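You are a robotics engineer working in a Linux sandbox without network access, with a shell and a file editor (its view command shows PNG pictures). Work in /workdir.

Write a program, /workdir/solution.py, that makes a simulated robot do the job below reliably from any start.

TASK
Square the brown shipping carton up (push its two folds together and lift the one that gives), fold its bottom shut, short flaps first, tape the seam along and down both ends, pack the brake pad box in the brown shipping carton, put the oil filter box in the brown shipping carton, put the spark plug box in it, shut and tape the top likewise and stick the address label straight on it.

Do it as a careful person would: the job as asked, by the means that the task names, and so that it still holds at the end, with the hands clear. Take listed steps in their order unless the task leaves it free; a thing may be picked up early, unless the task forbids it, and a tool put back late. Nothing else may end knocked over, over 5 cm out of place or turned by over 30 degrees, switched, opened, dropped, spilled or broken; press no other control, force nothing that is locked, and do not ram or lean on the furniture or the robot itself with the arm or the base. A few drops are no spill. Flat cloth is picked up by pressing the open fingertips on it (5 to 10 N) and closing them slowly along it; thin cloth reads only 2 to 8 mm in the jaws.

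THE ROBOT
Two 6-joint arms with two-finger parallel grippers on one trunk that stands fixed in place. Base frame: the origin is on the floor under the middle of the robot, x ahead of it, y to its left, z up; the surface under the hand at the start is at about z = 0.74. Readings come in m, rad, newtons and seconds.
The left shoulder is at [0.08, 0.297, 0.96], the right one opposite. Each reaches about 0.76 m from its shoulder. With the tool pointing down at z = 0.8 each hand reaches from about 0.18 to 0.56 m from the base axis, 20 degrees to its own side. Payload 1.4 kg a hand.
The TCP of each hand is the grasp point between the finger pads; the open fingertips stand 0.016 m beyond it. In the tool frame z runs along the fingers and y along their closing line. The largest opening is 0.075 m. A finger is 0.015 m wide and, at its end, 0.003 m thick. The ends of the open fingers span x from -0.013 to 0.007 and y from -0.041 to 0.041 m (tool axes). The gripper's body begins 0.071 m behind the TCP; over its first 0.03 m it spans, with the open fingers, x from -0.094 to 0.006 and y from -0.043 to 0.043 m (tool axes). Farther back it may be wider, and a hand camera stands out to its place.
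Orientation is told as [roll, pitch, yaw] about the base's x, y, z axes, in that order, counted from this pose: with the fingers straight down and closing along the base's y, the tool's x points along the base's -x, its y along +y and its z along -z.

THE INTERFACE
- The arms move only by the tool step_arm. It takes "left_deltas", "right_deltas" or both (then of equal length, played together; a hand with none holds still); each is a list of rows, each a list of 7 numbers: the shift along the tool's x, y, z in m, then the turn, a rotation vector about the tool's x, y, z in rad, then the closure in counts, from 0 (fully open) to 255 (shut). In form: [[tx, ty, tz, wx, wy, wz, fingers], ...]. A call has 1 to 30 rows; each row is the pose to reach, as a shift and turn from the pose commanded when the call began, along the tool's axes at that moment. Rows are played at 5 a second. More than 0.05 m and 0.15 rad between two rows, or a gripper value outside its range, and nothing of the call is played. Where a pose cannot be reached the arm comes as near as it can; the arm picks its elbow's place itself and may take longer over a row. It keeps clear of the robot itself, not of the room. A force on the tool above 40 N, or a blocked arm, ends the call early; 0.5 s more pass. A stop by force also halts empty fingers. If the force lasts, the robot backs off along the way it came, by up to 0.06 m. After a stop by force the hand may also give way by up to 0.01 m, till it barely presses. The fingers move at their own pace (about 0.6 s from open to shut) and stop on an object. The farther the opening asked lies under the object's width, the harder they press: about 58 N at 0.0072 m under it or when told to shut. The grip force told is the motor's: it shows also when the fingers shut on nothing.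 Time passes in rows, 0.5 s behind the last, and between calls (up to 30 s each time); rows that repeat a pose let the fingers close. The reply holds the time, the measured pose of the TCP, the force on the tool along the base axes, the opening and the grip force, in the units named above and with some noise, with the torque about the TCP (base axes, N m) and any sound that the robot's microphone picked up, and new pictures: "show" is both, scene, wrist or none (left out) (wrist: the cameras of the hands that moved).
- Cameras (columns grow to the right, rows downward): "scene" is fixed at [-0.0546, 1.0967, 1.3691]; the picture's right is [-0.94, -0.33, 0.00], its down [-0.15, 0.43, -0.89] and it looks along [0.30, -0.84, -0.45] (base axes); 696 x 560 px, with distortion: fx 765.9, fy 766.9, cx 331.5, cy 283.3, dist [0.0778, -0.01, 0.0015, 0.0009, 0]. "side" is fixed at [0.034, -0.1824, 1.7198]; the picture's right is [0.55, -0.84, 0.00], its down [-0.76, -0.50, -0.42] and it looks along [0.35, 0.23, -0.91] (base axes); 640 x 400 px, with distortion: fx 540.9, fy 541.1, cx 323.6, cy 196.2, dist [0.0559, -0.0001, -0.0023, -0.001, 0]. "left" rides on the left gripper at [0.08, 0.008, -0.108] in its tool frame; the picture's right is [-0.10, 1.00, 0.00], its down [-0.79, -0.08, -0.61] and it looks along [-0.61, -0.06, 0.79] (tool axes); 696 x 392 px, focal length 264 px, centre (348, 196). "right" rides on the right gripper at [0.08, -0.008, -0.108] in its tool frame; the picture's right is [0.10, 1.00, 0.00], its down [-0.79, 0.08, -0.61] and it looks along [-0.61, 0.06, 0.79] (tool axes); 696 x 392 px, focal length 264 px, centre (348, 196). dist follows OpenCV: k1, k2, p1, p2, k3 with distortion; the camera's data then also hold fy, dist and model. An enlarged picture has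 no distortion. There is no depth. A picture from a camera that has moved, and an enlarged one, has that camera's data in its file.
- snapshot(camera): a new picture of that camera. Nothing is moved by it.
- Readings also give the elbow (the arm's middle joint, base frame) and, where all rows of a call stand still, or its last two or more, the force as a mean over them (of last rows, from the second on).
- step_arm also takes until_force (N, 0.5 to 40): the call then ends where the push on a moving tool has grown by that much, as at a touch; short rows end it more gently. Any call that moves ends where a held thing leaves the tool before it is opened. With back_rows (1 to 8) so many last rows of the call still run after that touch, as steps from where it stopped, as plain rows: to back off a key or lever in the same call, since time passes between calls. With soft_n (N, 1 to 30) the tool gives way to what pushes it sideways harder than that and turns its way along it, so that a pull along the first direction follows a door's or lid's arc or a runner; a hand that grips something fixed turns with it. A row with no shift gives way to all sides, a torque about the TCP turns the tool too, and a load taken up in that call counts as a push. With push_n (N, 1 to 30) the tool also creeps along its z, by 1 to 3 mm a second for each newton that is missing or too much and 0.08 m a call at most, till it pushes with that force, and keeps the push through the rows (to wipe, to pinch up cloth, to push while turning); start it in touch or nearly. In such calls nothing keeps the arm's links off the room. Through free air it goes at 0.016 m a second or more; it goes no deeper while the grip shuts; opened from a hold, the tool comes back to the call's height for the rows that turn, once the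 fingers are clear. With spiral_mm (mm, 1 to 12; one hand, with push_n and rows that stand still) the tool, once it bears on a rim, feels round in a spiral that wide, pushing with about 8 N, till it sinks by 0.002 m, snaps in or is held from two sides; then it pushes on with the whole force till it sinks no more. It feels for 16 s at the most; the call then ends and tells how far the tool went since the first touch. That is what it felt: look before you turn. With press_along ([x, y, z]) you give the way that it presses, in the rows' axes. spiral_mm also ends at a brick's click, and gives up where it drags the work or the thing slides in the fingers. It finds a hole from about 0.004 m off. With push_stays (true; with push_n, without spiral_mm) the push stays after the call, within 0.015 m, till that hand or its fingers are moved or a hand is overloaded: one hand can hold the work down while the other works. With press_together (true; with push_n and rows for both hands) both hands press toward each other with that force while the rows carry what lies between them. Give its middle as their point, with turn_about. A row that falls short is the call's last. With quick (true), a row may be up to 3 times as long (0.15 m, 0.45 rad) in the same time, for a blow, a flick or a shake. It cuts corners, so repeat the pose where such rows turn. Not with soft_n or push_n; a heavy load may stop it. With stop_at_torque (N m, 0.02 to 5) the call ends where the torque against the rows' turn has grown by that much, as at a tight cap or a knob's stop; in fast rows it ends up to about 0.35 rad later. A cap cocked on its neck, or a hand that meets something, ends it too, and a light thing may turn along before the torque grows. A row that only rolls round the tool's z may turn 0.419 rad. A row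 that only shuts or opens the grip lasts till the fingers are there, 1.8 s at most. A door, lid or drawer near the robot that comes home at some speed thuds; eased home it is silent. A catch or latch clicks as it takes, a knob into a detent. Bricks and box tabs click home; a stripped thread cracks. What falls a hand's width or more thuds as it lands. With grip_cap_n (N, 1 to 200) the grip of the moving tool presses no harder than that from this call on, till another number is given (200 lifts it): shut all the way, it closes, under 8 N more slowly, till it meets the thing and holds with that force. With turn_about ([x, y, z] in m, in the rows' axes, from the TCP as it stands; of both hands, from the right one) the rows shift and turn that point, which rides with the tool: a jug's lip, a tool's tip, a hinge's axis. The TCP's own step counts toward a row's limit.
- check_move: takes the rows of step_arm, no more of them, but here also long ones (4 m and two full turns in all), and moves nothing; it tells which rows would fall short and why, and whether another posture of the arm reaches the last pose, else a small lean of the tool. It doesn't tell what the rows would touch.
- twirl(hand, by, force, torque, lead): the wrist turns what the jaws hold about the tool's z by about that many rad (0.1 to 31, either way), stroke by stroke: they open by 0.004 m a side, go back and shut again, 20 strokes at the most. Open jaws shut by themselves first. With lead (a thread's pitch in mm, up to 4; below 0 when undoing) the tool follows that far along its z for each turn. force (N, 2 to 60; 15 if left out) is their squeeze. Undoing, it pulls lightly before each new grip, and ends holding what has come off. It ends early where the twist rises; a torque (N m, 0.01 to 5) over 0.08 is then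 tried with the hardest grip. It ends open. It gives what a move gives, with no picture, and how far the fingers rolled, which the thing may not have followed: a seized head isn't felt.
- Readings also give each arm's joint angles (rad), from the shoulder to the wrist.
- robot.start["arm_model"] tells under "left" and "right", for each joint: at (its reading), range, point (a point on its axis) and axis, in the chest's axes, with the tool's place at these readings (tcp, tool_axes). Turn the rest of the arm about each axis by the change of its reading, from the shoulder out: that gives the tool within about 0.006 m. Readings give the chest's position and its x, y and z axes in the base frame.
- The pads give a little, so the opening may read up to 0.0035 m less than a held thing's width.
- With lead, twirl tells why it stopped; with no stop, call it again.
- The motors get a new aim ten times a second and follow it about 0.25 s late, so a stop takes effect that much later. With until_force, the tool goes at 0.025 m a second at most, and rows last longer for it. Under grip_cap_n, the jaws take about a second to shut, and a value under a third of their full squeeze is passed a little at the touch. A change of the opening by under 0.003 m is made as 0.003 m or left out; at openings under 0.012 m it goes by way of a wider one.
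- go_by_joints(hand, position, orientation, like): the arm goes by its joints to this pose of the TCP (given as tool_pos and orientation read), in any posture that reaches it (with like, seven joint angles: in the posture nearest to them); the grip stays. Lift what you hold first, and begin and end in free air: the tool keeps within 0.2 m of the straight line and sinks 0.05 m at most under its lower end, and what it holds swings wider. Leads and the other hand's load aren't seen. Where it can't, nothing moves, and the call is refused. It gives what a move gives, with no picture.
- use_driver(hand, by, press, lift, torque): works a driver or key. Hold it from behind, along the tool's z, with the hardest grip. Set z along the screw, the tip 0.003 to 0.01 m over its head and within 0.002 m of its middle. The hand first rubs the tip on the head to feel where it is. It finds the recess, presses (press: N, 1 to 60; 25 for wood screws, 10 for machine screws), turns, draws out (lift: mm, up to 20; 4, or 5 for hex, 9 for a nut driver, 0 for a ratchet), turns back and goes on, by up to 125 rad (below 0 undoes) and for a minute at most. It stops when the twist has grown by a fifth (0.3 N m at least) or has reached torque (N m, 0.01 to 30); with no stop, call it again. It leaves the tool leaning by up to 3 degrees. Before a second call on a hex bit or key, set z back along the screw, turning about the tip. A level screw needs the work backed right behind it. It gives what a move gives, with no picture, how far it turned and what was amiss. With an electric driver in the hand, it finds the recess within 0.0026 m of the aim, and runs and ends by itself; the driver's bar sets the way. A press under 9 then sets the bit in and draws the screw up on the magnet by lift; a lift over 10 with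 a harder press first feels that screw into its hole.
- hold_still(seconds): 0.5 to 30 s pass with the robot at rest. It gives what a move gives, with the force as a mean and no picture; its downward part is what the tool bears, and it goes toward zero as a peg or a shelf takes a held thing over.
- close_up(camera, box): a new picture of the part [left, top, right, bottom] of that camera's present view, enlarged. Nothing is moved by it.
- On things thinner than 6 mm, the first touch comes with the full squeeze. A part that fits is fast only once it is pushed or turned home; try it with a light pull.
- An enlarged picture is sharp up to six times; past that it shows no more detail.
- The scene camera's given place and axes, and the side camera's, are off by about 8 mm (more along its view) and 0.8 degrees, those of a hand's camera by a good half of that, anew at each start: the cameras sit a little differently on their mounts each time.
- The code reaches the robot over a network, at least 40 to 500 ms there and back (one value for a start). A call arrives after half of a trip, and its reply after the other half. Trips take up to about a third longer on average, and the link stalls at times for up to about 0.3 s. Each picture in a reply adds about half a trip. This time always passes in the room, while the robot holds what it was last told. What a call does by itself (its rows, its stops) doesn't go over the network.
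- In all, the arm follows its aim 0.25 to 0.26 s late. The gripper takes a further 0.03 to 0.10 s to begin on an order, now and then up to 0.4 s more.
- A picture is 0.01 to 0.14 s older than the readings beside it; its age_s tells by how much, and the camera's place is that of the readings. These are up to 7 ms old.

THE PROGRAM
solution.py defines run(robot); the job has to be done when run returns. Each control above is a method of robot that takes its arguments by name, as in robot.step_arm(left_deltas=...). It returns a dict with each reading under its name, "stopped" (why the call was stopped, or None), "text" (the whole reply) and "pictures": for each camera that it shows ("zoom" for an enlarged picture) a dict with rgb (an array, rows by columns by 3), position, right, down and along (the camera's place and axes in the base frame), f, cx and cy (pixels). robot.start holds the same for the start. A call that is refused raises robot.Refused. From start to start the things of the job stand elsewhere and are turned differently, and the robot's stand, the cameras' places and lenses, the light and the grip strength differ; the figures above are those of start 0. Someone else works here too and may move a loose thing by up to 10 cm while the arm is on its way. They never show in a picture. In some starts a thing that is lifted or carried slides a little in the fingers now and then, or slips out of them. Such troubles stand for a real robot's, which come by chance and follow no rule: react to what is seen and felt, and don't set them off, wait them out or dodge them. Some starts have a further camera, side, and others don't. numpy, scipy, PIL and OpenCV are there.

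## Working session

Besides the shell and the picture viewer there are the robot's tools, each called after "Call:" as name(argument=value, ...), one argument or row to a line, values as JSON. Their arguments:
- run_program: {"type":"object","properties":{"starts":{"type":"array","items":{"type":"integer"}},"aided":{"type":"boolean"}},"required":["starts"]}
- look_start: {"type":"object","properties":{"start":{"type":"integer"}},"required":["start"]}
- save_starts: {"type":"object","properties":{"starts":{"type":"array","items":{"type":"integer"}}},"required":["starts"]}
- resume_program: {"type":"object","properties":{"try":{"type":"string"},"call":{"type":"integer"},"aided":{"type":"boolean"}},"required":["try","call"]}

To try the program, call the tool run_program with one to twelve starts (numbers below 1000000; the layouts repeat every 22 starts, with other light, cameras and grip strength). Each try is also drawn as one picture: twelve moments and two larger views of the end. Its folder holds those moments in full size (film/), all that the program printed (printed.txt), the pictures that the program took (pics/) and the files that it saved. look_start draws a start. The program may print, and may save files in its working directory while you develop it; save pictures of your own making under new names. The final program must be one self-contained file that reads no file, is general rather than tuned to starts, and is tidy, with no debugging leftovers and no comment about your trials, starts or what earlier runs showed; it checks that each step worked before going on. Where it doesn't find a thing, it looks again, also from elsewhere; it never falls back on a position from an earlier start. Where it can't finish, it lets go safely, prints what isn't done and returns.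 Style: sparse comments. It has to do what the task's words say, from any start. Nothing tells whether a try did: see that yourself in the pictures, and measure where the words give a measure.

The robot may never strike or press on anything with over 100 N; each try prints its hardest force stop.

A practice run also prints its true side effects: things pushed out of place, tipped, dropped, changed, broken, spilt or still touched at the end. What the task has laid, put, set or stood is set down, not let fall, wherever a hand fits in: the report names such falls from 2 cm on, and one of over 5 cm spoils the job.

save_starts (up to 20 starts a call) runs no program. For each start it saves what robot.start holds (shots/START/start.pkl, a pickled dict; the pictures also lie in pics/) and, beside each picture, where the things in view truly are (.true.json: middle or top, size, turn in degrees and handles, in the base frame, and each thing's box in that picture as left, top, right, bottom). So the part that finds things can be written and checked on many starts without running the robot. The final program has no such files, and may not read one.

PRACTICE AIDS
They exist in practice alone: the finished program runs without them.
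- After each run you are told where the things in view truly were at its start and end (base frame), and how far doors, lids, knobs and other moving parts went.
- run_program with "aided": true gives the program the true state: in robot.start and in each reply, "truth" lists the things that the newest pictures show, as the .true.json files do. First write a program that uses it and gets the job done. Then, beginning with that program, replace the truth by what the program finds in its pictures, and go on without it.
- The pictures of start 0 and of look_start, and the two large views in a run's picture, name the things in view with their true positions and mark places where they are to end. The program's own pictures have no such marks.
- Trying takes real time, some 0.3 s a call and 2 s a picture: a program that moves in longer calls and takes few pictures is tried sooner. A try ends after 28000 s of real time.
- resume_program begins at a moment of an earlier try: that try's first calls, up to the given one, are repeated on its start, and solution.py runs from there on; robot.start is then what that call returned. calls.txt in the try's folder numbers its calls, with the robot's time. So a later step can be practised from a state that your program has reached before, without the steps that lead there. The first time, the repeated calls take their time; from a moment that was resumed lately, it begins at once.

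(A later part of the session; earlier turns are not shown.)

```bash
cd /workdir; cat src/d_things.py src/e_vision.py src/f_models.py src/g_eyes.py
```

```text
# ---------------------------------------------------------------- the things

BOARD = 0.0037
LENGTH, WIDTH, FLAP = 0.21, 0.15, 0.0765
HINGE = {"front": 0.0506, "back": 0.0506, "left": 0.0467, "right": 0.0467}
LID = HINGE["front"] + BOARD
HEIGHTS = (0.0785, 0.126, 0.0785, 0.0523)
END = {"top": 1.0, "bottom": -1.0}
GOODS = {"brake pad box": vec(0.1, 0.052, 0.028), "oil filter box": vec(0.05, 0.05, 0.042),
         "spark plug box": vec(0.088, 0.025, 0.025)}
TABLETOP = vec(0.633, 1.2, 0.025)
FEEDER = vec(0.118, 0.12, 0.075)
LABEL = vec(0.114, 0.076, 0.0)

# The gun's frame: origin under the handle's middle, x toward the roller, z up while it lies on its plate.
ROLLER, ROLLER_RADIUS = vec(0.231, -0.036, 0.029), 0.012
ROLL, ROLL_RADIUS = vec(0.125, 0.024, 0.029), 0.054
GUN_WEIGHT = 4.0
GUN_BALLS = np.array([(x, 0, 0.029, 0.018) for x in np.linspace(-0.05, 0.05, 5)]
                     + [(*(ROLL + 0.038 * heading(a))[:2], z, 0.017) for a in np.arange(8) * math.pi / 4 for z in (0.016, 0.042)]
                     + [(x, y, z, 0.013) for x, y in ((0.229, -0.037), (0.208, -0.02), (0.185, -0.02)) for z in (0.013, 0.029, 0.045)]
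                     + [(0.058, y, 0.006, 0.012) for y in (0.0, 0.02, 0.04)])


class Carton:
    """Frame: origin in the middle of the walls, x toward the top, y toward the left wall, z toward the back wall."""

    def __init__(self, T, angle, flaps=None):
        self.T, self.angle = T, angle
        self.flaps = dict(flaps or {(wall, end): 0.0 for wall in HINGE for end in END})

    def corners(self):
        across, rise = vec(0, LENGTH / 2, 0), WIDTH / 2 * vec(0, -math.cos(self.angle), math.sin(self.angle))
        return [across - rise, -across - rise, rise - across, rise + across]

    def level(self):
        """The frame in the middle with y toward the left wall and z up."""
        return pose(self.T[:3, 3], rz(azimuth(self.T[:3, 1]) - math.pi / 2))

    def floor(self):
        """The frame on the table under the middle of the lying carton's front wall."""
        middle = apply(self.T, sum(self.corners()[:2]) / 2)
        return pose((*middle[:2], TABLE), self.level()[:3, :3])

    def upper_end(self):
        return "top" if self.T[2, 0] > 0 else "bottom"

    def long_flap(self, side):
        """The angle of the upper long flap that this hand folds: the left one takes the far flap."""
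        return self.flaps["back" if SIGN[side] * self.T[:3, 2] @ self.level()[:3, 0] > 0 else "front", self.upper_end()]

    def balance(self):
        """The centre of mass in the level frame."""
        centres, areas = zip(*((T[:3, 3], half[0] * half[1]) for T, half in self.panels().values()))
        return apply(inv(self.level()), np.average(centres, 0, areas)) * (1, 0, 1)

    def panels(self):
        """Boxes of the walls and flaps; their x runs toward the top or the flap's edge, their z points outward."""
        out, corners = {}, self.corners()
        for k, wall in enumerate(("front", "right", "back", "left")):
            a, b = corners[k], corners[(k + 1) % 4]
            normal = np.cross(vec(1, 0, 0), unit(b - a))
            middle, half = (a + b + BOARD * normal) / 2, np.linalg.norm(b - a) / 2
            out[wall] = (self.T @ pose(middle, axes(normal, x=vec(1, 0, 0))), vec(HINGE[wall], half, BOARD / 2))
            for end, sign in END.items():
                fold, straight = self.flaps[wall, end], vec(sign, 0, 0)
                along = straight * math.cos(fold) - normal * math.sin(fold)
                R = axes(normal * math.cos(fold) + straight * math.sin(fold), x=along)
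                T = pose(middle + HINGE[wall] * straight + FLAP / 2 * along, R)
                out[f"{wall} {end}"] = (self.T @ T, vec(FLAP / 2, half - 0.003, BOARD / 2))
        return out


def gun_boxes(G):
    return {"gun handle": (G @ pose((0, 0, 0.025)), vec(0.065, 0.012, 0.023)),
            "gun roll": (G @ pose(ROLL), vec(0.052, 0.052, 0.03)),
            "gun roller": (G @ pose((0.21, -0.02, 0.029)), vec(0.032, 0.03, 0.03))}


def feeder_boxes(F):
    return {"feeder": (F @ pose((0, 0, FEEDER[2] / 2)), FEEDER / 2),
            "feeder label": (F @ pose((-0.03, 0, FEEDER[2])), vec(0.057, 0.04, 0.002))}


def leaflet_boxes(F):
    return {"leaflet": (F @ pose(R=ry(rad(30))) @ pose((0.03, 0, 0.152)), vec(0.03, 0.21, 0.153))}


# ---------------------------------------------------------------- fitting models to pictures

# Log ratios of red and blue to green, counted from the table's: middle, and the way along which shade spreads them.
HUES = {"table": ((0, 0), (0.01, -0.04)), "card": ((0.165, -0.15), (0.03, -0.06)), "tape": ((0.33, -0.56), (0.04, -0.13)),
        "red": ((0.8, 0.08), (0.3, -0.05)), "blue": ((-0.27, 0.66), (0.09, -0.17)), "yellow": ((0.13, -0.9), (0.03, -0.3)),
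        "floor": ((0.29, -0.3), (0.04, -0.07)), "grey": ((-0.055, 0.175), (0.035, -0.07))}
TONES = {"white": ("grey", 1), "dark": ("grey", -1)}
COLOURS = [*HUES, *TONES]
CELL = 4


class Prism:
    def __init__(self, outline, low, high, colour):
        a = np.asarray(outline, float)
        b = np.roll(a, -1, 0)
        out = np.array([unit((d[1], -d[0])) for d in b - a])
        self.normals = np.vstack([np.c_[out, np.zeros(len(a))], UP, -UP])
        self.offsets = np.r_[(out * a).sum(1), high, -low]
        at = lambda p, z: np.c_[p, np.full(len(p), z)]
        self.edges = np.concatenate([np.stack(e, 1) for e in ((at(a, low), at(b, low)), (at(a, high), at(b, high)), (at(a, low), at(a, high)))])
        self.colour = COLOURS.index(colour)


def block(half, colour, middle=(0, 0, 0)):
    outline = np.array([(1, 1), (-1, 1), (-1, -1), (1, -1)]) * half[:2] + middle[:2]
    return Prism(outline, middle[2] - half[2], middle[2] + half[2], colour)


def drum(middle, radius, half, colour, sides=24):
    return Prism([middle[:2] + radius * heading(a)[:2] for a in np.arange(sides) * 2 * math.pi / sides], middle[2] - half, middle[2] + half, colour)


def cast(origin, rays, parts):
    """Depth, part and face normal that each ray meets first."""
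    depth, index, normal = np.full(len(rays), 9.0), np.full(len(rays), -1), np.zeros((len(rays), 3))
    for k, (T, prism) in enumerate(parts):
        normals = prism.normals @ T[:3, :3].T
        slope = rays @ normals.T
        t = (prism.offsets - normals @ (origin - T[:3, 3])) / (slope + 1e-12)
        entries = np.where(slope < 0, t, -9)
        enter = entries.max(1)
        hit = (enter > 0) & (enter < np.where(slope < 0, 9, t).min(1)) & (enter < depth)
        depth[hit], index[hit], normal[hit] = enter[hit], k, normals[entries[hit].argmax(1)]
    return depth, index, normal


def nudge(p):
    return pose(p[:3], rot(p[3:6]))


class Unknown:
    """Numbers to be estimated, with what is believed of them beforehand."""

    def __init__(self, value, spread):
        self.trust = np.diag(1 / (np.ones(len(value)) * spread) ** 2)
        self.expect(value)

    def expect(self, value):
        self.value = self.mean = np.array(value, float)


class Thing(Unknown):
    """Prisms whose frames follow from its numbers; the first three of these are x, y and yaw."""

    def __init__(self, value, spread, prisms, frames):
        super().__init__(value, spread)
        self.prisms, self.frames = prisms, frames

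    def parts(self, value=None):
        return list(zip(self.frames(self.value if value is None else value), self.prisms))


class View:
    """A picture without distortion; where gives the camera's pose from the unknowns, balls stand for the robot."""

    def __init__(self, picture, unknowns, where, balls):
        self.focal, self.centre = vec(picture["f"], picture.get("fy", picture["f"])), vec(picture["cx"], picture["cy"]) - 0.5
        rgb, self.margin = np.asarray(picture["rgb"], np.float32), 3
        if picture.get("dist") is not None:
            K = np.vstack([np.c_[np.diag(self.focal), self.centre], UP])
            maps = cv2.initUndistortRectifyMap(K, np.array(picture["dist"], float), None, K, rgb.shape[1::-1], cv2.CV_32FC1)
            rgb = cv2.remap(rgb, *maps, cv2.INTER_CUBIC, borderMode=cv2.BORDER_REPLICATE).clip(0, 255)
            self.margin = 12
        self.rgb, self.size = rgb, vec(*rgb.shape[1::-1])
        self.unknowns, self.where, self.known = unknowns, where, (None, None)
        log = np.log(cv2.GaussianBlur(rgb, (0, 0), 0.8) + 6)
        self.image = np.dstack([cv2.GaussianBlur(log[..., ::2] - log[..., 1:2], (0, 0), 0.7), log.mean(2)])
        self.image -= np.float32([*self.table_tint(), np.percentile(self.image[..., 2], 75)])
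        self.odds = self.likeness(self.image[CELL // 2::CELL, CELL // 2::CELL])
        self.cover = self.robot_depth(*balls)

    def table_tint(self):
        pixels = self.project(np.stack([*np.mgrid[0.3:0.7:0.01, -0.6:0.5:0.01], np.full((40, 110), TABLE)], -1))[0]
        values = self.sample(pixels)[self.inside(pixels)]
        red, blue, light = values.T
        pale = values[(light > 4.2) & (blue < -0.12) & (blue + 1.7 * red < -0.03) & (np.abs(red - 0.08) < 0.09), :2]
        tint = np.median(pale, 0) if len(pale) > 30 else vec(0.075, -0.22)
        for _ in range(4):
            near = pale[np.linalg.norm(pale - tint, axis=1) < 0.05]
            tint = np.median(near, 0) if len(near) else tint
        return tint

    @property
    def T(self):
        values = [u.value for u in self.unknowns]
        key = np.concatenate(values).tobytes()
        if key != self.known[0]:
            self.known = key, self.where(*values)
        return self.known[1]

    def project(self, points, T=None):
        local = apply(inv(self.T if T is None else T), points)
        return local[..., :2] / np.maximum(local[..., 2:], 1e-3) * self.focal + self.centre, local[..., 2]

    def rays(self, pixels):
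        return np.insert((pixels - self.centre) / self.focal, 2, 1, -1) @ self.T[:3, :3].T

    def inside(self, pixels):
        return ((pixels > self.margin) & (pixels < self.size - 1 - self.margin)).all(-1)

    def robot_depth(self, centres, radii):
        rays = self.rays(np.indices(self.odds.shape[:2])[::-1].reshape(2, -1).T * CELL + CELL // 2)
        origin, length = self.T[:3, 3], np.linalg.norm(rays, axis=1)
        depth = cast(origin, rays, [(T, block(half, "dark")) for name, (T, half) in FIXED.items() if name != "table"])[0]
        for centre, radius in zip(centres - origin, radii):
            ahead = rays @ centre / length
            near = (centre @ centre - ahead ** 2 < (radius + 0.02 * ahead) ** 2) & (ahead > radius)
            depth[near] = np.minimum(depth[near], (ahead[near] - radius) / length[near])
        return depth.reshape(self.odds.shape[:2])

    def visible(self, pixels, depth):
        cells = np.clip(pixels, 0, self.size - CELL).astype(int) // CELL
        return self.inside(pixels) & (depth > 0.03) & (depth < self.cover[cells[..., 1], cells[..., 0]])

    def render(self, parts):
        """The colour of the parts in each cell of the picture, -1 beside them, and roughly their depth."""
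        colours, depths, camera = np.full(self.cover.shape, -1, np.int32), np.full(self.cover.shape, 9.0), inv(self.T)
        for ends, colour in sorted(((apply(camera @ T, prism.edges), prism.colour) for T, prism in parts), key=lambda part: part[1] != 0):
            a, b = ends.reshape(-1, 3), ends[:, ::-1].reshape(-1, 3)
            if a[:, 2].min() < 0.03:
                a = (a + (b - a) * np.maximum(0.03 - a[:, 2:], 0) / (b - a + 1e-9)[:, 2:])[np.maximum(a, b)[:, 2] > 0.03]
            if len(a):
                hull = cv2.convexHull(np.int32((a[:, :2] / a[:, 2:] * self.focal + self.centre - CELL // 2) * 8 / CELL))
                cv2.fillConvexPoly(colours, hull, colour, shift=3)
                cv2.fillConvexPoly(depths, hull, a[:, 2].mean(), shift=3)
        return colours, depths

    def overlap(self, parts, screen):
        """How far the cells that the parts would fill, where no screen hides them, are of their colour."""
        colours, depths = self.render(parts)
        shown = depths < screen
        return (self.odds[shown, colours[shown]] - 0.3).sum()

    def sample(self, pixels):
        return cv2.remap(self.image, np.float32(pixels), None, cv2.INTER_LINEAR, borderMode=cv2.BORDER_REPLICATE)

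    @staticmethod
    def likeness(values):
        """How much each pixel looks like each of the colours."""
        blur = 0.035 + 0.03 * np.clip(-values[..., 2] - 0.5, 0, 2)
        odds = []
        for middle, spread in HUES.values():
            off, way, long = values[..., :2] - np.float32(middle), np.float32(unit(spread)), np.linalg.norm(spread)
            wide = blur + 0.25 * long
            square = (off @ way) ** 2 / (long ** 2 + blur ** 2) + (off @ np.float32([way[1], -way[0]])) ** 2 / wide ** 2
            odds.append((1 + square / 6) ** -4)
        odds = np.stack(odds, -1)
        odds /= odds.sum(-1, keepdims=True) + 1e-3
        light = np.clip(2 * values[..., 2:] + 2.2, 0, 1)
        odds[..., :1] *= np.clip(2 * values[..., 2:] + 3.2, 0.2, 1)
        return np.concatenate([odds, odds[..., -1:] * light, odds[..., -1:] * (1 - light)], -1)

    def outline(self, parts, step):
        """Points on the parts' visible edges: part, place, picture normal, and the colours inside and outside."""
        T, rows = self.T, []
        for k, (P, prism) in enumerate(parts):
            ends = apply(P, prism.edges)
            reach = np.maximum(np.linalg.norm(ends.mean(1) - T[:3, 3], axis=1), 0.1)
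            counts = np.ceil(np.linalg.norm(ends[:, 1] - ends[:, 0], axis=1) * self.focal[0] / reach / step - 0.3).astype(int)
            edge = np.repeat(np.arange(len(ends)), counts)
            t = (np.arange(len(edge)) - np.repeat(np.cumsum(counts) - counts, counts) + 0.5) / counts[edge]
            way = ends[edge, 1] - ends[edge, 0]
            rows.append(np.c_[np.full(len(edge), k), ends[edge, 0] + t[:, None] * way, way])
        rows = np.vstack(rows)
        pixels, depth = self.project(rows[:, 1:4])
        keep = self.visible(pixels, depth)
        part, points, pixels, depth = rows[keep, 0].astype(int), rows[keep, 1:4], pixels[keep], depth[keep]
        normal = (self.project(points + 1e-3 * rows[keep, 4:])[0] - pixels)[:, ::-1] * (1, -1)
        normal /= np.linalg.norm(normal, axis=1, keepdims=True) + 1e-12
        probes = self.rays(pixels + vec(-3, -0.1, 0.1, 3)[:, None, None] * normal)
        far, index, face = (a.reshape(4, len(part), *a.shape[1:]) for a in cast(T[:3, 3], probes.reshape(-1, 3), parts))
        own = (index == part) & (np.abs(far - depth) < 0.004)
        colour = np.r_[[prism.colour for _, prism in parts], -1][index]
        same_face = lambda a, b: ((face[a] * face[b]).sum(1) > 0.85) & (np.abs(far[a] - far[b]) < 0.02)
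        rim = (colour[1] != colour[2]) & (colour[0] == colour[1]) & (colour[2] == colour[3])
        crease = (colour == colour[0]).all(0) & ~same_face(1, 2) & same_face(0, 1) & same_face(2, 3)
        keep, flip = (own[1] | own[2]) & (rim | crease), ~own[1]
        normal[flip] *= -1
        return [a[keep] for a in (part, points, normal, np.where(flip, colour[2], colour[1]), np.where(flip, colour[1], colour[2]))]

    def match(self, parts, reach, step=7):
        """Where the picture shows the parts' edges: part, model point, picture normal, found pixel and confidence."""
        part, points, normal, inner, outer = self.outline(parts, step)
        if not len(part):
            return part, points, normal, normal, np.zeros(0)
        t = np.arange(-reach - 4, reach + 5)
        pixels, depth = self.project(points)
        lines = pixels[:, None] + t[:, None] * normal[:, None]
        values = sum(self.sample(lines + side * normal[:, None, ::-1] * (1, -1)) for side in (-1.5, 0, 1.5)) / 3
        odds = ndimage.uniform_filter1d(self.likeness(values), 3, axis=1)
        row, crease = np.arange(len(part)), (inner == outer)[:, None]
        within, beyond = odds[row, :, inner], odds[row, :, outer]
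        beyond = np.where(crease, beyond, (1 - within) * np.where(outer[:, None] < 0, 1, 0.25 + 0.75 * beyond))
        slope = np.linalg.norm((values[:, 2:] - values[:, :-2]) * (2, 2, 1), axis=2)
        middle, before, after = slope[:, 3:-3], slope[:, 2:-4], slope[:, 4:-2]
        score = within[:, 1:-7] * beyond[:, 7:-1] * middle ** 2 / (middle ** 2 + 0.012) * (middle >= np.maximum(before, after))
        score *= self.visible(lines[:, 4:-4], depth[:, None])
        k = (score * np.exp(-(t[4:-4] / reach) ** 2)).argmax(1)
        shift = t[4:-4][k] + 0.5 * (after - before)[row, k] / np.maximum((2 * middle - before - after)[row, k], 1e-3)
        confidence = score[row, k] * np.where(crease[:, 0], 0.4 * (reach < 9), 1)
        return part, points, normal, pixels + np.clip(shift, -reach, reach)[:, None] * normal, np.where(confidence > 0.1, confidence, 0)


def twists(frames, value):
    """How frames shift and turn, about the base's origin, with each of the numbers that give them."""
    base = np.linalg.inv(np.array(frames(value)))
    D = np.array([np.array(frames(value + 1e-5 * e)) @ base for e in np.eye(len(value))]) / 1e-5
    return np.stack([D[..., 0, 3], D[..., 1, 3], D[..., 2, 3], D[..., 2, 1], D[..., 0, 2], D[..., 1, 0]], -1).transpose(1, 2, 0)


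def fit(views, things, free, reaches):
    """Adjusts the free unknowns until the things' edges lie on the pictures'; returns how much of each thing was confirmed."""
    starts = np.cumsum([0] + [len(u.value) for u in free])
    columns = {id(u): slice(a, b) for u, a, b in zip(free, starts, starts[1:])}
    owner = np.concatenate([[k] * len(thing.prisms) for k, thing in enumerate(things)])
    for reach in reaches:
        parts = [part for thing in things for part in thing.parts()]
        found = [view.match(parts, math.ceil(reach)) for view in views]
        undo = np.linalg.inv([T for T, _ in parts])
        for scale in (reach / 2, reach / 3, reach / 4):
            moved = np.array([T for thing in things for T in thing.frames(thing.value)]) @ undo
            motion = np.zeros((len(parts), 6, starts[-1]))
            for k, thing in enumerate(things):
                if id(thing) in columns:
                    motion[owner == k, :, columns[id(thing)]] = twists(thing.frames, thing.value)
            normal_matrix = block_diag(*(u.trust for u in free))
            pull = normal_matrix @ np.concatenate([u.mean - u.value for u in free])
            seen = np.zeros((len(things), len(views), 2))
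            for v, (view, (part, points, normal, pixels, confidence)) in enumerate(zip(views, found)):
                T, points = view.T, (moved[part, :3, :3] @ points[..., None])[..., 0] + moved[part, :3, 3]
                at, depth = view.project(points)
                miss = ((pixels - at) * normal).sum(1)
                slope = np.c_[normal * view.focal, -(normal * (at - view.centre)).sum(1)] / depth[:, None] @ T[:3, :3].T
                lever = np.c_[slope, np.cross(points, slope)]
                J = np.einsum("ni,nij->nj", lever, motion[part])
                values = [u.value for u in view.unknowns]
                for k, u in enumerate(view.unknowns):
                    if id(u) in columns:
                        J[:, columns[id(u)]] -= lever @ twists(lambda p: [view.where(*values[:k], p, *values[k + 1:])], u.value)[0]
                weight = confidence / (1 + (miss / max(scale, 0.8)) ** 2) ** 2 / max(scale, 1.5) ** 2
                normal_matrix += J.T @ (J * weight[:, None])
                pull += J.T @ (miss * weight)
                np.add.at(seen[:, v], owner[part], np.c_[(confidence > 0) & (np.abs(miss) < 2), np.ones(len(part))])
            step = np.linalg.solve(normal_matrix, pull)
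            for u in free:
                u.value = u.value + step[columns[id(u)]]
    covariance = np.linalg.inv(normal_matrix)
    for u in free:
        u.covariance = covariance[columns[id(u)], columns[id(u)]]
    for thing, counts in zip(things, seen):
        thing.seen = counts


def climb(views, thing, seeds, steps, others=()):
    """From the best of the seeds, the numbers at which the thing's silhouettes cover the most of its colour."""
    screens = [np.minimum(view.cover, view.render([part for other in others for part in other.parts()])[1]) for view in views]

    def scored(value):
        parts = thing.parts(value)
        return sum(view.overlap(parts, screen) for view, screen in zip(views, screens)), tuple(value)
    best = max(map(scored, seeds))
    moves = np.eye(len(steps), len(thing.value)) * np.array(steps)[:, None]
    for scale in (1, 0.5, 0.25):
        for _ in range(8):
            before = best
            for move in scale * moves:
                best = max(best, scored(best[1] + move), scored(best[1] - move), key=lambda option: option[0])
            if best is before:
                break
    return np.array(best[1])


# ---------------------------------------------------------------- models of the things

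FLAPS = [(wall, end) for end in END for wall in HINGE]


def on_table(p):
    return pose((p[0], p[1], TABLE), rz(p[2]))


def rigid(spread, prisms, offset=np.eye(4)):
    return Thing(np.zeros(3), spread, prisms, lambda p: [on_table(p) @ offset] * len(prisms))


def gun_prisms():
    return [drum(ROLL, ROLL_RADIUS, 0.024, "tape"), drum(ROLL + 0.024 * UP, 0.037, 0.0005, "red"),
            block(vec(0.0635, 0.0105, 0.0145), "red", (0.0015, 0, 0.0295)), drum(ROLLER, ROLLER_RADIUS, 0.026, "dark", 12)]


def carton_at(p):
    """The carton by x, y, yaw, the walls' angle, its quarter turns from lying on the front wall, and the flaps' angles."""
    turns = round(p[4]) % 4
    height = HEIGHTS[turns] - (turns % 2 == 0) * WIDTH / 2 * (1 - math.sin(p[3]))
    return Carton(on_table(p) @ pose(height * UP, ry(turns * math.pi / 2)), p[3], zip(FLAPS, p[5:]))


def models():
    """The table's origin is the middle of its front edge, the leaflet's that of its board's foot."""
    flat = np.r_[0, 0, 0, rad(2), np.zeros(9)]
    things = {"table": rigid((0.1, 0.2, 0.2), [block(TABLETOP / 2, "table", TABLETOP / 2 * (1, 0, -1))]),
              "carton": Thing(flat, [0.03, 0.03, 0.3] + [0.01] * 10, [block(half, "card") for _, half in carton_at(flat).panels().values()],
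                              lambda p: [T for T, _ in carton_at(p).panels().values()]),
              "leaflet": rigid((0.05, 0.05, 0.2), [block(vec(0.001, 0.21, 0.1525), "white", (0, 0, 0.1525))], pose(R=ry(rad(30)))),
              "gun": rigid((0.03, 0.03, 0.3), gun_prisms()),
              "feeder": rigid((0.03, 0.03, 0.3), [block(vec(0.054, 0.059, 0.036), "dark", (0.002, 0, 0.0365)),
                                                  block(LABEL / 2 + (0, 0, 0.0002), "white", (-0.0265, 0, 0.0735))])}
    for (name, size), colour in zip(GOODS.items(), ("red", "blue", "yellow")):
        things[name] = rigid((0.03, 0.03, 0.5), [block(size * (0.5, 0.5, 0.45), colour, size * (0, 0, 0.55))])
    return things


# ---------------------------------------------------------------- looking

RACK = np.array([(-0.025, y, -0.066, 0.011) for y in np.linspace(-0.04, 0.04, 9)])
YAWS = {"carton": (-45, 61), "gun": (-45, 76), "feeder": (-15, 16), "leaflet": (0, 1)}


class Eyes:
    def __init__(self, body):
        self.body, self.things, self.views = body, models(), []
        self.placed, self.lens = [], {}
        self.found = {}  # dev
        self.flaws = {side: Unknown(USUAL_FLAWS, FLAW_SPREAD) for side in SIDES}
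        self.mounts = {camera: Unknown(np.zeros(6), vec(3, 3, 6.5, 5, 5, 5) * (0.001 if camera in SIDES else 0.0018))
                       for camera in body.robot.start["pictures"]}

    def view(self, camera, picture):
        arms = self.body.arm
        C = pose(picture["position"], axes(picture["along"], x=picture["right"]))
        balls = [arm_balls(side, arm.q, np.vstack([arm.balls(arm.width), RACK]), whole=True) for side, arm in arms.items()]
        balls = np.vstack([centres[0] for centres, _ in balls]), np.concatenate([radii for _, radii in balls])
        if camera not in SIDES:
            return View(picture, [self.mounts[camera]], lambda mount: C @ nudge(mount), balls)
        q, M = arms[camera].joints - FLEX * arms[camera].strain, inv(arms[camera].told) @ C
        self.lens[camera] = M
        return View(picture, [self.mounts[camera], self.flaws[camera], Unknown(np.zeros(6), 0.0022)],
                    lambda mount, flaws, play: true_tool(camera, q + play, flaws) @ M @ nudge(mount), balls)

    def sight_fingers(self, side, views):
        """Narrows down a hand camera's mount by where its pictures show the open fingertips."""
        mount, light = self.mounts[side], np.percentile([np.exp(view.image[..., 2]) for view in views], 70, axis=0)

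        def tips(p):
            return views[0].project([(0.0045, y, 0.014) for y in (-0.0395, 0.0395)], self.lens[side] @ nudge(p))[0].ravel()
        found = []
        for u, v in np.int32(tips(mount.mean).reshape(2, 2)) - 28:
            window = light[v:v + 56, u:u + 56]
            blobs = ndimage.label(window < np.percentile(window, (2, 75)).mean())[0]
            rows, columns = np.nonzero(blobs == np.bincount(blobs[-1], blobs[-1] > 0).argmax())
            found += [u + columns[:25].mean(), v + rows[:25].mean()]
        miss = found - tips(mount.mean)
        self.found[side] = found  # dev
        if np.abs(miss).max() < 25:
            J = np.array([tips(mount.mean + 1e-5 * e) - tips(mount.mean) for e in np.eye(6)]).T / 1e-5
            mount.trust = mount.trust + J.T @ J
            mount.expect(mount.mean + np.linalg.solve(mount.trust, J.T @ miss))

    def others(self, name):
        return [self.things[other] for other in self.placed if other not in (name, "table")]

    def seeds(self, views, name):
        """Places all over the table where the pictures show the colour of the thing's first part."""
        thing = self.things[name]
        T, prism = thing.parts(np.r_[0, 0, 0, thing.value[3:]])[0]
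        mark = apply(T, prism.edges.mean((0, 1)))
        grid = np.stack([*np.mgrid[0.15:0.95:0.008, -0.85:0.65:0.008], np.full((100, 188), mark[2])], -1)
        votes, voters = np.zeros(grid.shape[:2]), np.full(grid.shape[:2], 0.5)
        for view in views:
            pixels, depth = view.project(grid)
            column, row = np.moveaxis(np.clip(pixels, 0, view.size - CELL).astype(int) // CELL, -1, 0)
            free = view.visible(pixels, depth) & (view.render([part for other in self.others(name) for part in other.parts()])[0][row, column] < 0)
            votes += free * view.odds[row, column, prism.colour]
            voters += free
        if "table" in self.placed:
            votes *= box_distance(grid, (on_table(self.things["table"].value) @ pose(TABLETOP / 2 * (1, 0, 0)), TABLETOP / 2 + UP)) < 0
        votes = ndimage.gaussian_filter(votes / voters, np.median(np.ptp(prism.edges, (0, 1))) / 0.02)
        peaks = np.argsort(-(votes * (votes == ndimage.maximum_filter(votes, 9))).ravel())[:2]
        return [np.r_[(spot - rz(yaw) @ mark)[:2], yaw, thing.value[3:]] for spot in grid.reshape(-1, 3)[peaks]
                for yaw in np.radians(np.arange(*YAWS.get(name, (-90, 90)), 15))]

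    def search(self, views, name, seeds=None):
        thing = self.things[name]
        # Beside the table, walls and the robot are as grey as the leaflet and the feeder.
        for view in views if "table" in self.placed else ():
            view.odds[view.render(self.things["table"].parts())[0] < 0, -len(TONES):] = 0.25
        thing.expect(climb(views, thing, seeds or self.seeds(views, name), (0.016, 0.016, 0.12), self.others(name)))
        self.placed += [name] * (name not in self.placed)

    def calibrate(self, views, reaches):
        things = [self.things[name] for name in self.placed]
        fit(views, things, list({id(u): u for view in views for u in view.unknowns}.values()) + things, reaches)
```

```bash
cd /workdir; cat dev/w1.py dev/vl.py dev/x11.py dev/b.sh; cat dev/hooks.py
```

```text
from vl import *
import time
def setup(k):
    S=shots(k)
    class R: start=start(k)
    body=Body(R); return S,body,Eyes(body)
def mkview(e,s):
    for side,a in e.body.arm.items(): a.joints=s['arms'][side]['q']; a.told=s['arms'][side]['pose']; a.strain=s['arms'][side].get('strain',np.zeros(6)); a.carried=s['arms'][side].get('carried',np.zeros((0,4))); a.locate(); a.width=s['arms'][side]['width']
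    v=e.view(s['cam'],s['pic']); v.cam=s['cam']; v.shot=s; return v
def truths(T):
    xy=lambda n,d=0:vec(*T[n]['centre'][:2],rad(T[n]['yaw']+d))
    o={n:xy(n) for n in GOODS}; o['feeder']=xy('label feeder',90); g=T['red tape gun']; o['gun']=vec(*g['handles'][0][:2],rad(g['yaw']))
    if 'leaflet' in T: l=xy('leaflet',90); o['leaflet']=l-0.0965*heading(l[2])
    c=xy('brown shipping carton',90); o['carton']=c+0.075*heading(c[2]-math.pi/2)
    return o
def errs(e,T):
    out=''
    for n,t in truths(T).items():
        if n in e.placed:
            d=e.things[n].value[:3]-t; per=math.pi/2 if n[0]=='o' else math.pi if n in GOODS else 2*math.pi
            s=e.things[n].seen.sum(0)
            out+=f" {n[:2]} {1000*d[0]:.0f},{1000*d[1]:.0f},{deg(wrap(d[2],per)):.0f} ({s[0]/max(s[1],1):.2f})"
    return out
def survey(k):
    S,body,e=setup(k); t=time.time()
    V=[mkview(e,s) for s in S]; t1=time.time()
    for side in SIDES: e.sight_fingers(side,[v for v in V if v.cam==side])
    e.search(V,'table',[vec(x,y,0) for x in (0.15,0.25,0.35) for y in (-0.2,-0.1,0)])
    e.search(V,'carton'); t2=time.time()
    e.calibrate(V,(40,25,12,6)); t3=time.time()
    for side in SIDES: body.arm[side].flaws=e.flaws[side].value
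    for n in ('leaflet','gun','feeder',*GOODS): e.search(V,n)
    t4=time.time()
    e.calibrate(V,(12,6,4,3)); t5=time.time()
    T={**truth(k),**S[-1]['truth']}; line=f"{k} {errs(e,T)} t={t5-t:.0f}"
    est={s:e.flaws[s].value for s in SIDES}; c0=on_table(e.things['carton'].value)
    for n,p in truths(T).items():
        if n!='leaflet': th=e.things[n]; p[2]=th.value[2]+wrap(p[2]-th.value[2],math.pi/2); th.mean=np.r_[p,th.value[3:]]; th.trust[:3,:3]=np.diag(1/vec(.0004,.0004,.005)**2)
    e.calibrate(V,(8,4,3)); c1=on_table(e.things['carton'].value)
    for s in SIDES:
        for P in (pose((.4,.1*SIGN[s],.78),down()),pose((.42,.1*SIGN[s],.84),rx(-SIGN[s]*.6)@down(0,1.0))):
            q=solve(s,P)[0]; line+=f" {s[0]}{(1000*((inv(c0)@true_tool(s,q,est[s]))-(inv(c1)@true_tool(s,q,e.flaws[s].value)))[:3,3]).round().astype(int)}"
    return line,{s:(e.flaws[s].value,e.flaws[s].covariance,e.mounts[s].value-e.mounts[s].mean) for s in SIDES}
if __name__=='__main__':
    from multiprocessing import Pool
    R=Pool(2).map(survey,[int(a) if a.isdigit() else a for a in sys.argv[1:]] or range(22))
    for r in R: print(re.sub(r' \((0.[6-9].|1.00)\)','',r[0]).replace('-0','0'))
    for s in SIDES:
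        F=np.array([r[1][s][0] for r in R]); print(s,(1000*F.mean(0)).round(1),(1000*F.std(0)).round(1),(1000*np.mean([r[1][s][2] for r in R],0)).round(1))
    I=[np.linalg.inv(r[1][s][1])-np.diag(FLAW_SPREAD**-2.) for r in R for s in SIDES]; X=[r[1][s][0]-USUAL_FLAWS for r in R for s in SIDES]; P=np.diag(FLAW_SPREAD**-2.)
    A=sum(P-P@np.linalg.inv(i+P)@P for i in I)+P*1; print('new mean',(USUAL_FLAWS+np.linalg.solve(A,sum(P@x for x in X))).round(4).tolist())
from lib import *
import dv
from PIL import Image
def cam_pose(p): 
    R=Rotation.from_matrix(np.column_stack([p['right'],p['down'],p['along']])).as_matrix(); return pose(p['position'],R)
def draw(view,things,reach=4,scale=1):
    im=cv2.resize(np.clip(view.rgb,0,255).astype('u1'),None,fx=scale,fy=scale); parts=[p for t in things for p in t.parts()]
    part,points,normal,pix,conf=view.match(parts,reach); at=view.project(points)[0]
    P=lambda p:tuple(np.round((p+0.5)*scale-0.5).astype(int).tolist())
    for a,b,c in zip(at,pix,conf):
        if c>0: cv2.line(im,P(a),P(b),(255,255,0),1)
        cv2.circle(im,P(a),1,(0,255,0) if c>0 and np.linalg.norm(a-b)<2 else (255,0,255),-1)
    return im
def sheet(ims,cols,w,out='/tmp/m.png'):
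    ims=[cv2.resize(i,(w,int(i.shape[0]*w/i.shape[1])),interpolation=cv2.INTER_AREA) for i in ims]; rows=[]
    for k in range(0,len(ims),cols):
        h=max(i.shape[0] for i in ims[k:k+cols]); r=np.zeros((h,w*cols,3),'u1')
        for j,i in enumerate(ims[k:k+cols]): r[:i.shape[0],j*w:(j+1)*w]=i
        rows.append(r)
    Image.fromarray(np.vstack(rows)).save(out)
PAL=np.array([(230,220,160),(150,90,40),(255,140,0),(255,0,0),(0,0,255),(255,255,0),(0,0,0),(255,255,255),(60,60,80)])
def classes(view): return np.clip(view.likeness(view.image)@PAL,0,255).astype('u1')
def shots(run):
    if isinstance(run,int): run=f"{'033' if run<11 else '034'}_start{run}"
    S=pickle.load(open(f'/workdir/runs/{run}/shots.pkl','rb'))
    for s in S: s['pic']['rgb']=cv2.imdecode(s['pic']['rgb'],1)
    return S
SURVEY = [((0.26, 0.42, 0.98), 20, 0, 0), ((0.42, 0.42, 0.96), -35, 0, 10), ((0.44, 0.24, 0.97), -95, -5, -10),
          ((0.42, 0.14, 0.93), -20, 15, -40), ((0.27, 0.14, 0.99), -15, 0, 0), ((0.36, 0.27, 0.9), -30, 20, 25)]
def run(robot):
    job = begin(robot); body = job.body
    try:
        for s in SIDES: body.home(s)
        body.boxes['unknown'] = (pose((0.8, 0, 0.74)), vec(0.7, 1.2, 0.08))
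        body.boxes.update(leaflet_boxes(pose((0.54, -0.1, TABLE))))
        keep(job, robot.start['pictures'], 'start')
        for (x, y, z), yaw, pitch, roll in SURVEY:
            body.go(**{s: pose((x, SIGN[s] * y + (-0.08 if s == 'right' else 0.0), z), rx(SIGN[s] * rad(roll)) @ down(SIGN[s] * rad(yaw), rad(pitch))) for s in SIDES}, settle=False)
            for s in SIDES: keep(job, body.call('snapshot', camera=s)['pictures'], 'survey')
        for s in robot.start['pictures']:
            if s not in SIDES: keep(job, body.call('snapshot', camera=s)['pictures'], 'survey')
    finally: save()
#!/bin/sh
# usage: dev/b.sh experiment.py [state.pkl]
cd /workdir
cat src/[a-y]_*.py dev/hooks.py > solution.py
if [ -n "$2" ]; then python3 -c "import sys,zlib,base64;print('STATE=%r'%base64.b64encode(zlib.compress(open('$2','rb').read())).decode())" >> solution.py; fi
cat $1 >> solution.py
python3 -c "import solution"


import base64, pickle, re, time
np.set_printoptions(precision=4, suppress=True, linewidth=200)
LOG = []
TRUTH = {}
SEEN = {}
COUNT = [0]
_call = Body.call
def note_truth(r):
    if r.get('truth') is not None:
        SEEN.clear(); SEEN.update({t['name'].replace('brown shipping carton ', ''): t for t in r['truth']}); TRUTH.update(SEEN)
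def call(self, name, **kw):
    t = time.time()
    r = _call(self, name, **kw)
    COUNT[0] += 1; note_truth(r)
    LOG.append(dict(n=COUNT[0], name=name, kw=kw, r={k: v for k, v in r.items() if k != 'pictures'}, real=time.time() - t,
                    pics={k: {a: b for a, b in p.items() if a != 'rgb'} for k, p in (r.get('pictures') or {}).items()}, aim={s: a.aim.copy() for s, a in self.arm.items()}))
    if r.get('stopped') and 'as much as was asked' not in r['stopped']: print('  STOP', COUNT[0], r['stopped'][:90])
    for x in r['text'].split('\n'):
        if not re.match(r'(clock|taken|hardest|stops so|left_|right_|chest|stopped|\w+ joints allow|[\d.]+ times|$)', x): print('  msg', COUNT[0], x[:170])
    return r
Body.call = call
JOB = []
def mark(_, tag):
    job = JOB[0]
    if any(m[0] == tag for m in MARKS): tag += '2'
    MARKS.append((tag, COUNT[0]))
    keep = lambda o, drop: {k: plain(v) for k, v in vars(o).items() if k not in drop}
    state = dict(n=COUNT[0], truth=TRUTH, marks=MARKS, arms={s: keep(a, ()) for s, a in job.body.arm.items()}, body=keep(job.body, ('robot', 'arm', 'left', 'right')),
                 eyes=job.eyes.state(), job=keep(job, ('body', 'eyes', *WORKERS)), **{w: keep(getattr(job, w), ('body', 'eyes')) for w in WORKERS})
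    pickle.dump(state, open(f'state_{tag}.pkl', 'wb'))
    print('MARK', tag, COUNT[0], 't', next((l['r']['clock'] for l in LOG[::-1] if 'clock' in l['r']), 0))
MARKS = []
WORKERS = ('mover', 'folder', 'taper', 'packer', 'labeller')
def plain(o):
    if type(o).__module__ == Body.__module__ and not isinstance(o, type): return {'@': type(o).__name__, 'v': {k: plain(v) for k, v in vars(o).items()}}
    if isinstance(o, dict): return {k: plain(v) for k, v in o.items()}
    if isinstance(o, list): return [plain(v) for v in o]
    return o
def unplain(d):
    if isinstance(d, dict) and '@' in d:
        o = object.__new__(globals()[d['@']]); vars(o).update({k: unplain(v) for k, v in d['v'].items()}); return o
    if isinstance(d, dict): return {k: unplain(v) for k, v in d.items()}
    if isinstance(d, list): return [unplain(v) for v in d]
    return d
def restore(job, d):
    COUNT[0] = d['n']; TRUTH.update(d['truth']); MARKS[:] = d['marks']
    for s in SIDES: vars(job.body.arm[s]).update(unplain(d['arms'][s]))
    vars(job.body).update(unplain(d['body'])); vars(job).update(unplain(d['job'])); job.eyes.restore(d['eyes'])
    for w in WORKERS: vars(getattr(job, w)).update(unplain(d[w]))
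def begin(robot):
    job = Job(robot); JOB[:] = [job]
    if 'STATE' in globals():
        import zlib
        restore(job, pickle.loads(zlib.decompress(base64.b64decode(STATE))))
    note_truth(robot.start)
    return job
def true_carton(T=None, guess=None):
    T = SEEN if T is None else T
    angle = next((rad(T[k]['now']) if k != 'back wall' else math.pi - rad(T[k]['now']) for k in ('left wall', 'right wall', 'back wall') if k in T), guess.angle if guess else rad(2))
    c = Carton(np.eye(4), angle, guess.flaps if guess else None)
    for w, e in c.flaps:
        if f'{w} {e} flap' in T: c.flaps[w, e] = rad(T[f'{w} {e} flap']['now'])
    A, B = [], []
    for k, (P, _) in c.panels().items():
        n = 'brown shipping carton' if k == 'front' else k + (' flap' if ' ' in k else ' wall')
        if n in T and (k != 'front' or T[n]['size'][2] < 0.01): A.append(P[:3, 3]); B.append(T[n]['centre'])
    if len(A) < 3: return guess
    A, B = np.array(A), np.array(B)
    R = Rotation.align_vectors(B - B.mean(0), A - A.mean(0))[0].as_matrix()
    c.T = pose(B.mean(0) - R @ A.mean(0), R); c.res = np.abs(apply(c.T, A) - B).max()
    return c
def brief(job, tag=''):
    job = JOB[0]; c = true_carton(guess=job.eyes.carton); b = job.body
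    fl = ' '.join(f'{w[0]}{e[0]}={deg(a):.0f}' for (w, e), a in c.flaps.items() if abs(a) > 0.04 and (e == c.upper_end() or abs(deg(a) - 90) > 2.5))
    print(f"#{COUNT[0]} {tag}: th={deg(c.angle):.0f} {fl} c={(1000*c.T[:3,3]).round().astype(int)} yaw={deg(azimuth(c.T[:3,1]))-90:.0f} turn={deg(math.atan2(-c.T[2,0],c.T[2,2])):.0f} tilt={deg(math.asin(c.T[2,1])):.0f} FL={b.left.force.round().astype(int)} FR={b.right.force.round().astype(int)}")
def err(arm): return f"e={np.round(1000*(arm.pose[:3,3]-arm.aim[:3,3]),1)} dq={np.round(np.degrees(arm.q-arm.aim_q),1)} F={arm.force} w={arm.width}"
def zoom(job, cam, pt, size):
    b = job.body
    p = b.robot.start['pictures'].get(cam) if cam in ('scene', 'side') else None
    if p is None: p = b.call('snapshot', camera=cam)['pictures'][cam]
    d = pt - p['position']; z = d @ p['along']; u = p['cx'] + p['f'] * (d @ p['right']) / z; v = p['cy'] + p['f'] * (d @ p['down']) / z
    w = size * p['f'] / z; h = w * p['rgb'].shape[0] / p['rgb'].shape[1]
    try: b.call('close_up', camera=cam, box=[int(max(0, u - w)), int(max(0, v - h)), int(min(p['rgb'].shape[1], u + w)), int(min(p['rgb'].shape[0], v + h))])
    except b.robot.Refused as e: print(e)
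def check(job, tag):
    brief(job, tag + ' ' + ' '.join(f"{s[0]}e={np.round(1000*(a.pose[:3,3]-a.aim[:3,3])).astype(int)}" for s, a in job.body.arm.items()))
Worker.check = Job.check = check
Worker.mark = Job.mark = mark
def true_pose(t, z=None): return pose((*t['centre'][:2], TABLE if z is None else z), rz(rad(t['yaw'])))
class TruthEyes:
    def __init__(self, body): self.body, self.poses, self.carton, self.gone = body, {}, None, []
    def state(self): return plain({k: v for k, v in vars(self).items() if k != 'body'})
    def restore(self, d): vars(self).update(unplain(d))
    def survey(self):
        self.look('scene', 'left', 'right')
        self.body.go(right=pose((0.36, -0.45, 0.98), down(rad(-10), 0.1))); self.look('right')
        self.body.go(right=pose((0.4, -0.28, 0.98), down(rad(20), 0.5))); self.look('right')
        self.poses['table'] = pose((self.carton.floor()[0, 3] - 0.17, -0.1, TABLE))
    def look(self, *cams):
        for c in cams or ('scene',):
            keep(self, self.body.call('snapshot', camera=c)['pictures'], 'look')
            self.carton = true_carton(guess=self.carton)
            for n in GOODS:
                if n in SEEN and n not in self.gone: self.poses[n] = true_pose(SEEN[n])
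            if 'label feeder' in SEEN: self.poses['feeder'] = true_pose(SEEN['label feeder']) @ pose(R=rz(math.pi / 2))
            if 'leaflet' in SEEN: self.poses['leaflet'] = true_pose(SEEN['leaflet']) @ pose(R=rz(math.pi / 2)) @ pose((-0.0965, 0, 0))
            if 'red tape gun' in SEEN and 'gun' not in self.gone:
                g = SEEN['red tape gun']; self.poses['gun'] = pose((*g['handles'][0][:2], TABLE), rz(rad(g['yaw'])))
        self.note()
    def note(self):
        B = dict(FIXED)
        B.update({'carton ' + n: b for n, b in self.carton.panels().items()})
        for n, T in self.poses.items():
            if n in GOODS: B[n] = (T @ pose((0, 0, GOODS[n][2] / 2)), GOODS[n] / 2)
            elif n != 'table': B.update(dict(gun=gun_boxes, feeder=feeder_boxes, leaflet=leaflet_boxes)[n](T))
        self.body.boxes = B
    def take(self, n): self.poses.pop(n); self.gone.append(n); self.note()
    def put(self, n, T): self.poses[n] = T; self.gone.remove(n); self.note()
    def gun_in_hand(self, H):
        self.look('right'); P = self.body.right.pose
        return inv(true_gun(P @ inv(H))) @ P
if 'Eyes' not in globals(): Eyes = TruthEyes
def true_gun(guess):
    g = TRUTH['red tape gun']; h = vec(*g['handles'][0])
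    a, b = unit(guess[:3, :3] @ vec(0.094, 0.0175, 0)), unit(g['centre'] - h)
    R = rot(np.cross(a, b)) @ guess[:3, :3]
    return pose(h - R @ vec(0, 0, 0.029), R)
def gun_report(taper, tag):
    b = taper.body; L = pose(true_carton(guess=taper.carton).T[:3, 3], taper.carton.level()[:3, :3]); G = b.right.pose @ inv(taper.H)
    at = lambda G: (1000 * (apply(inv(L), apply(G, ROLLER)) - (0, 0, 0.0543))).round().astype(int)
    brief(taper, f"{tag} read={at(G)} true={at(true_gun(G))}")
Worker.gun_report = gun_report
SHOTS = []
def keep(job, pictures, tag):
    for cam, p in pictures.items():
        SHOTS.append(dict(n=COUNT[0], tag=tag, cam=cam, pic={k: cv2.imencode('.png', v)[1] if k == 'rgb' else v for k, v in p.items()}, truth=dict(TRUTH), seen=list(SEEN),
                          arms={s: dict(pose=a.pose.copy(), q=a.q.copy(), width=a.width) for s, a in job.body.arm.items()}))
def save():
    pickle.dump(LOG, open('log.pkl', 'wb')); pickle.dump(SHOTS, open('shots.pkl', 'wb'))
_paths = Body.paths
def paths(self, goals, ignore):
    t = time.time(); r = _paths(self, goals, ignore)
    if not r:
        names = [n for n in self.boxes if not n.startswith(tuple(ignore))] + ['other arm']
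        for s, q in goals.items():
            d = self.room(s, ignore)(np.array([self.arm[s].aim_q, q]))
            print(f"  no path {s} {time.time() - t:.1f}s start {names[d[0].argmin()]} {d[0].min():.3f} goal {names[d[1].argmin()]} {d[1].min():.3f} slack {min((q - LOW).min(), (HIGH - q).min()):.2f}")
    return r
Body.paths = paths
```

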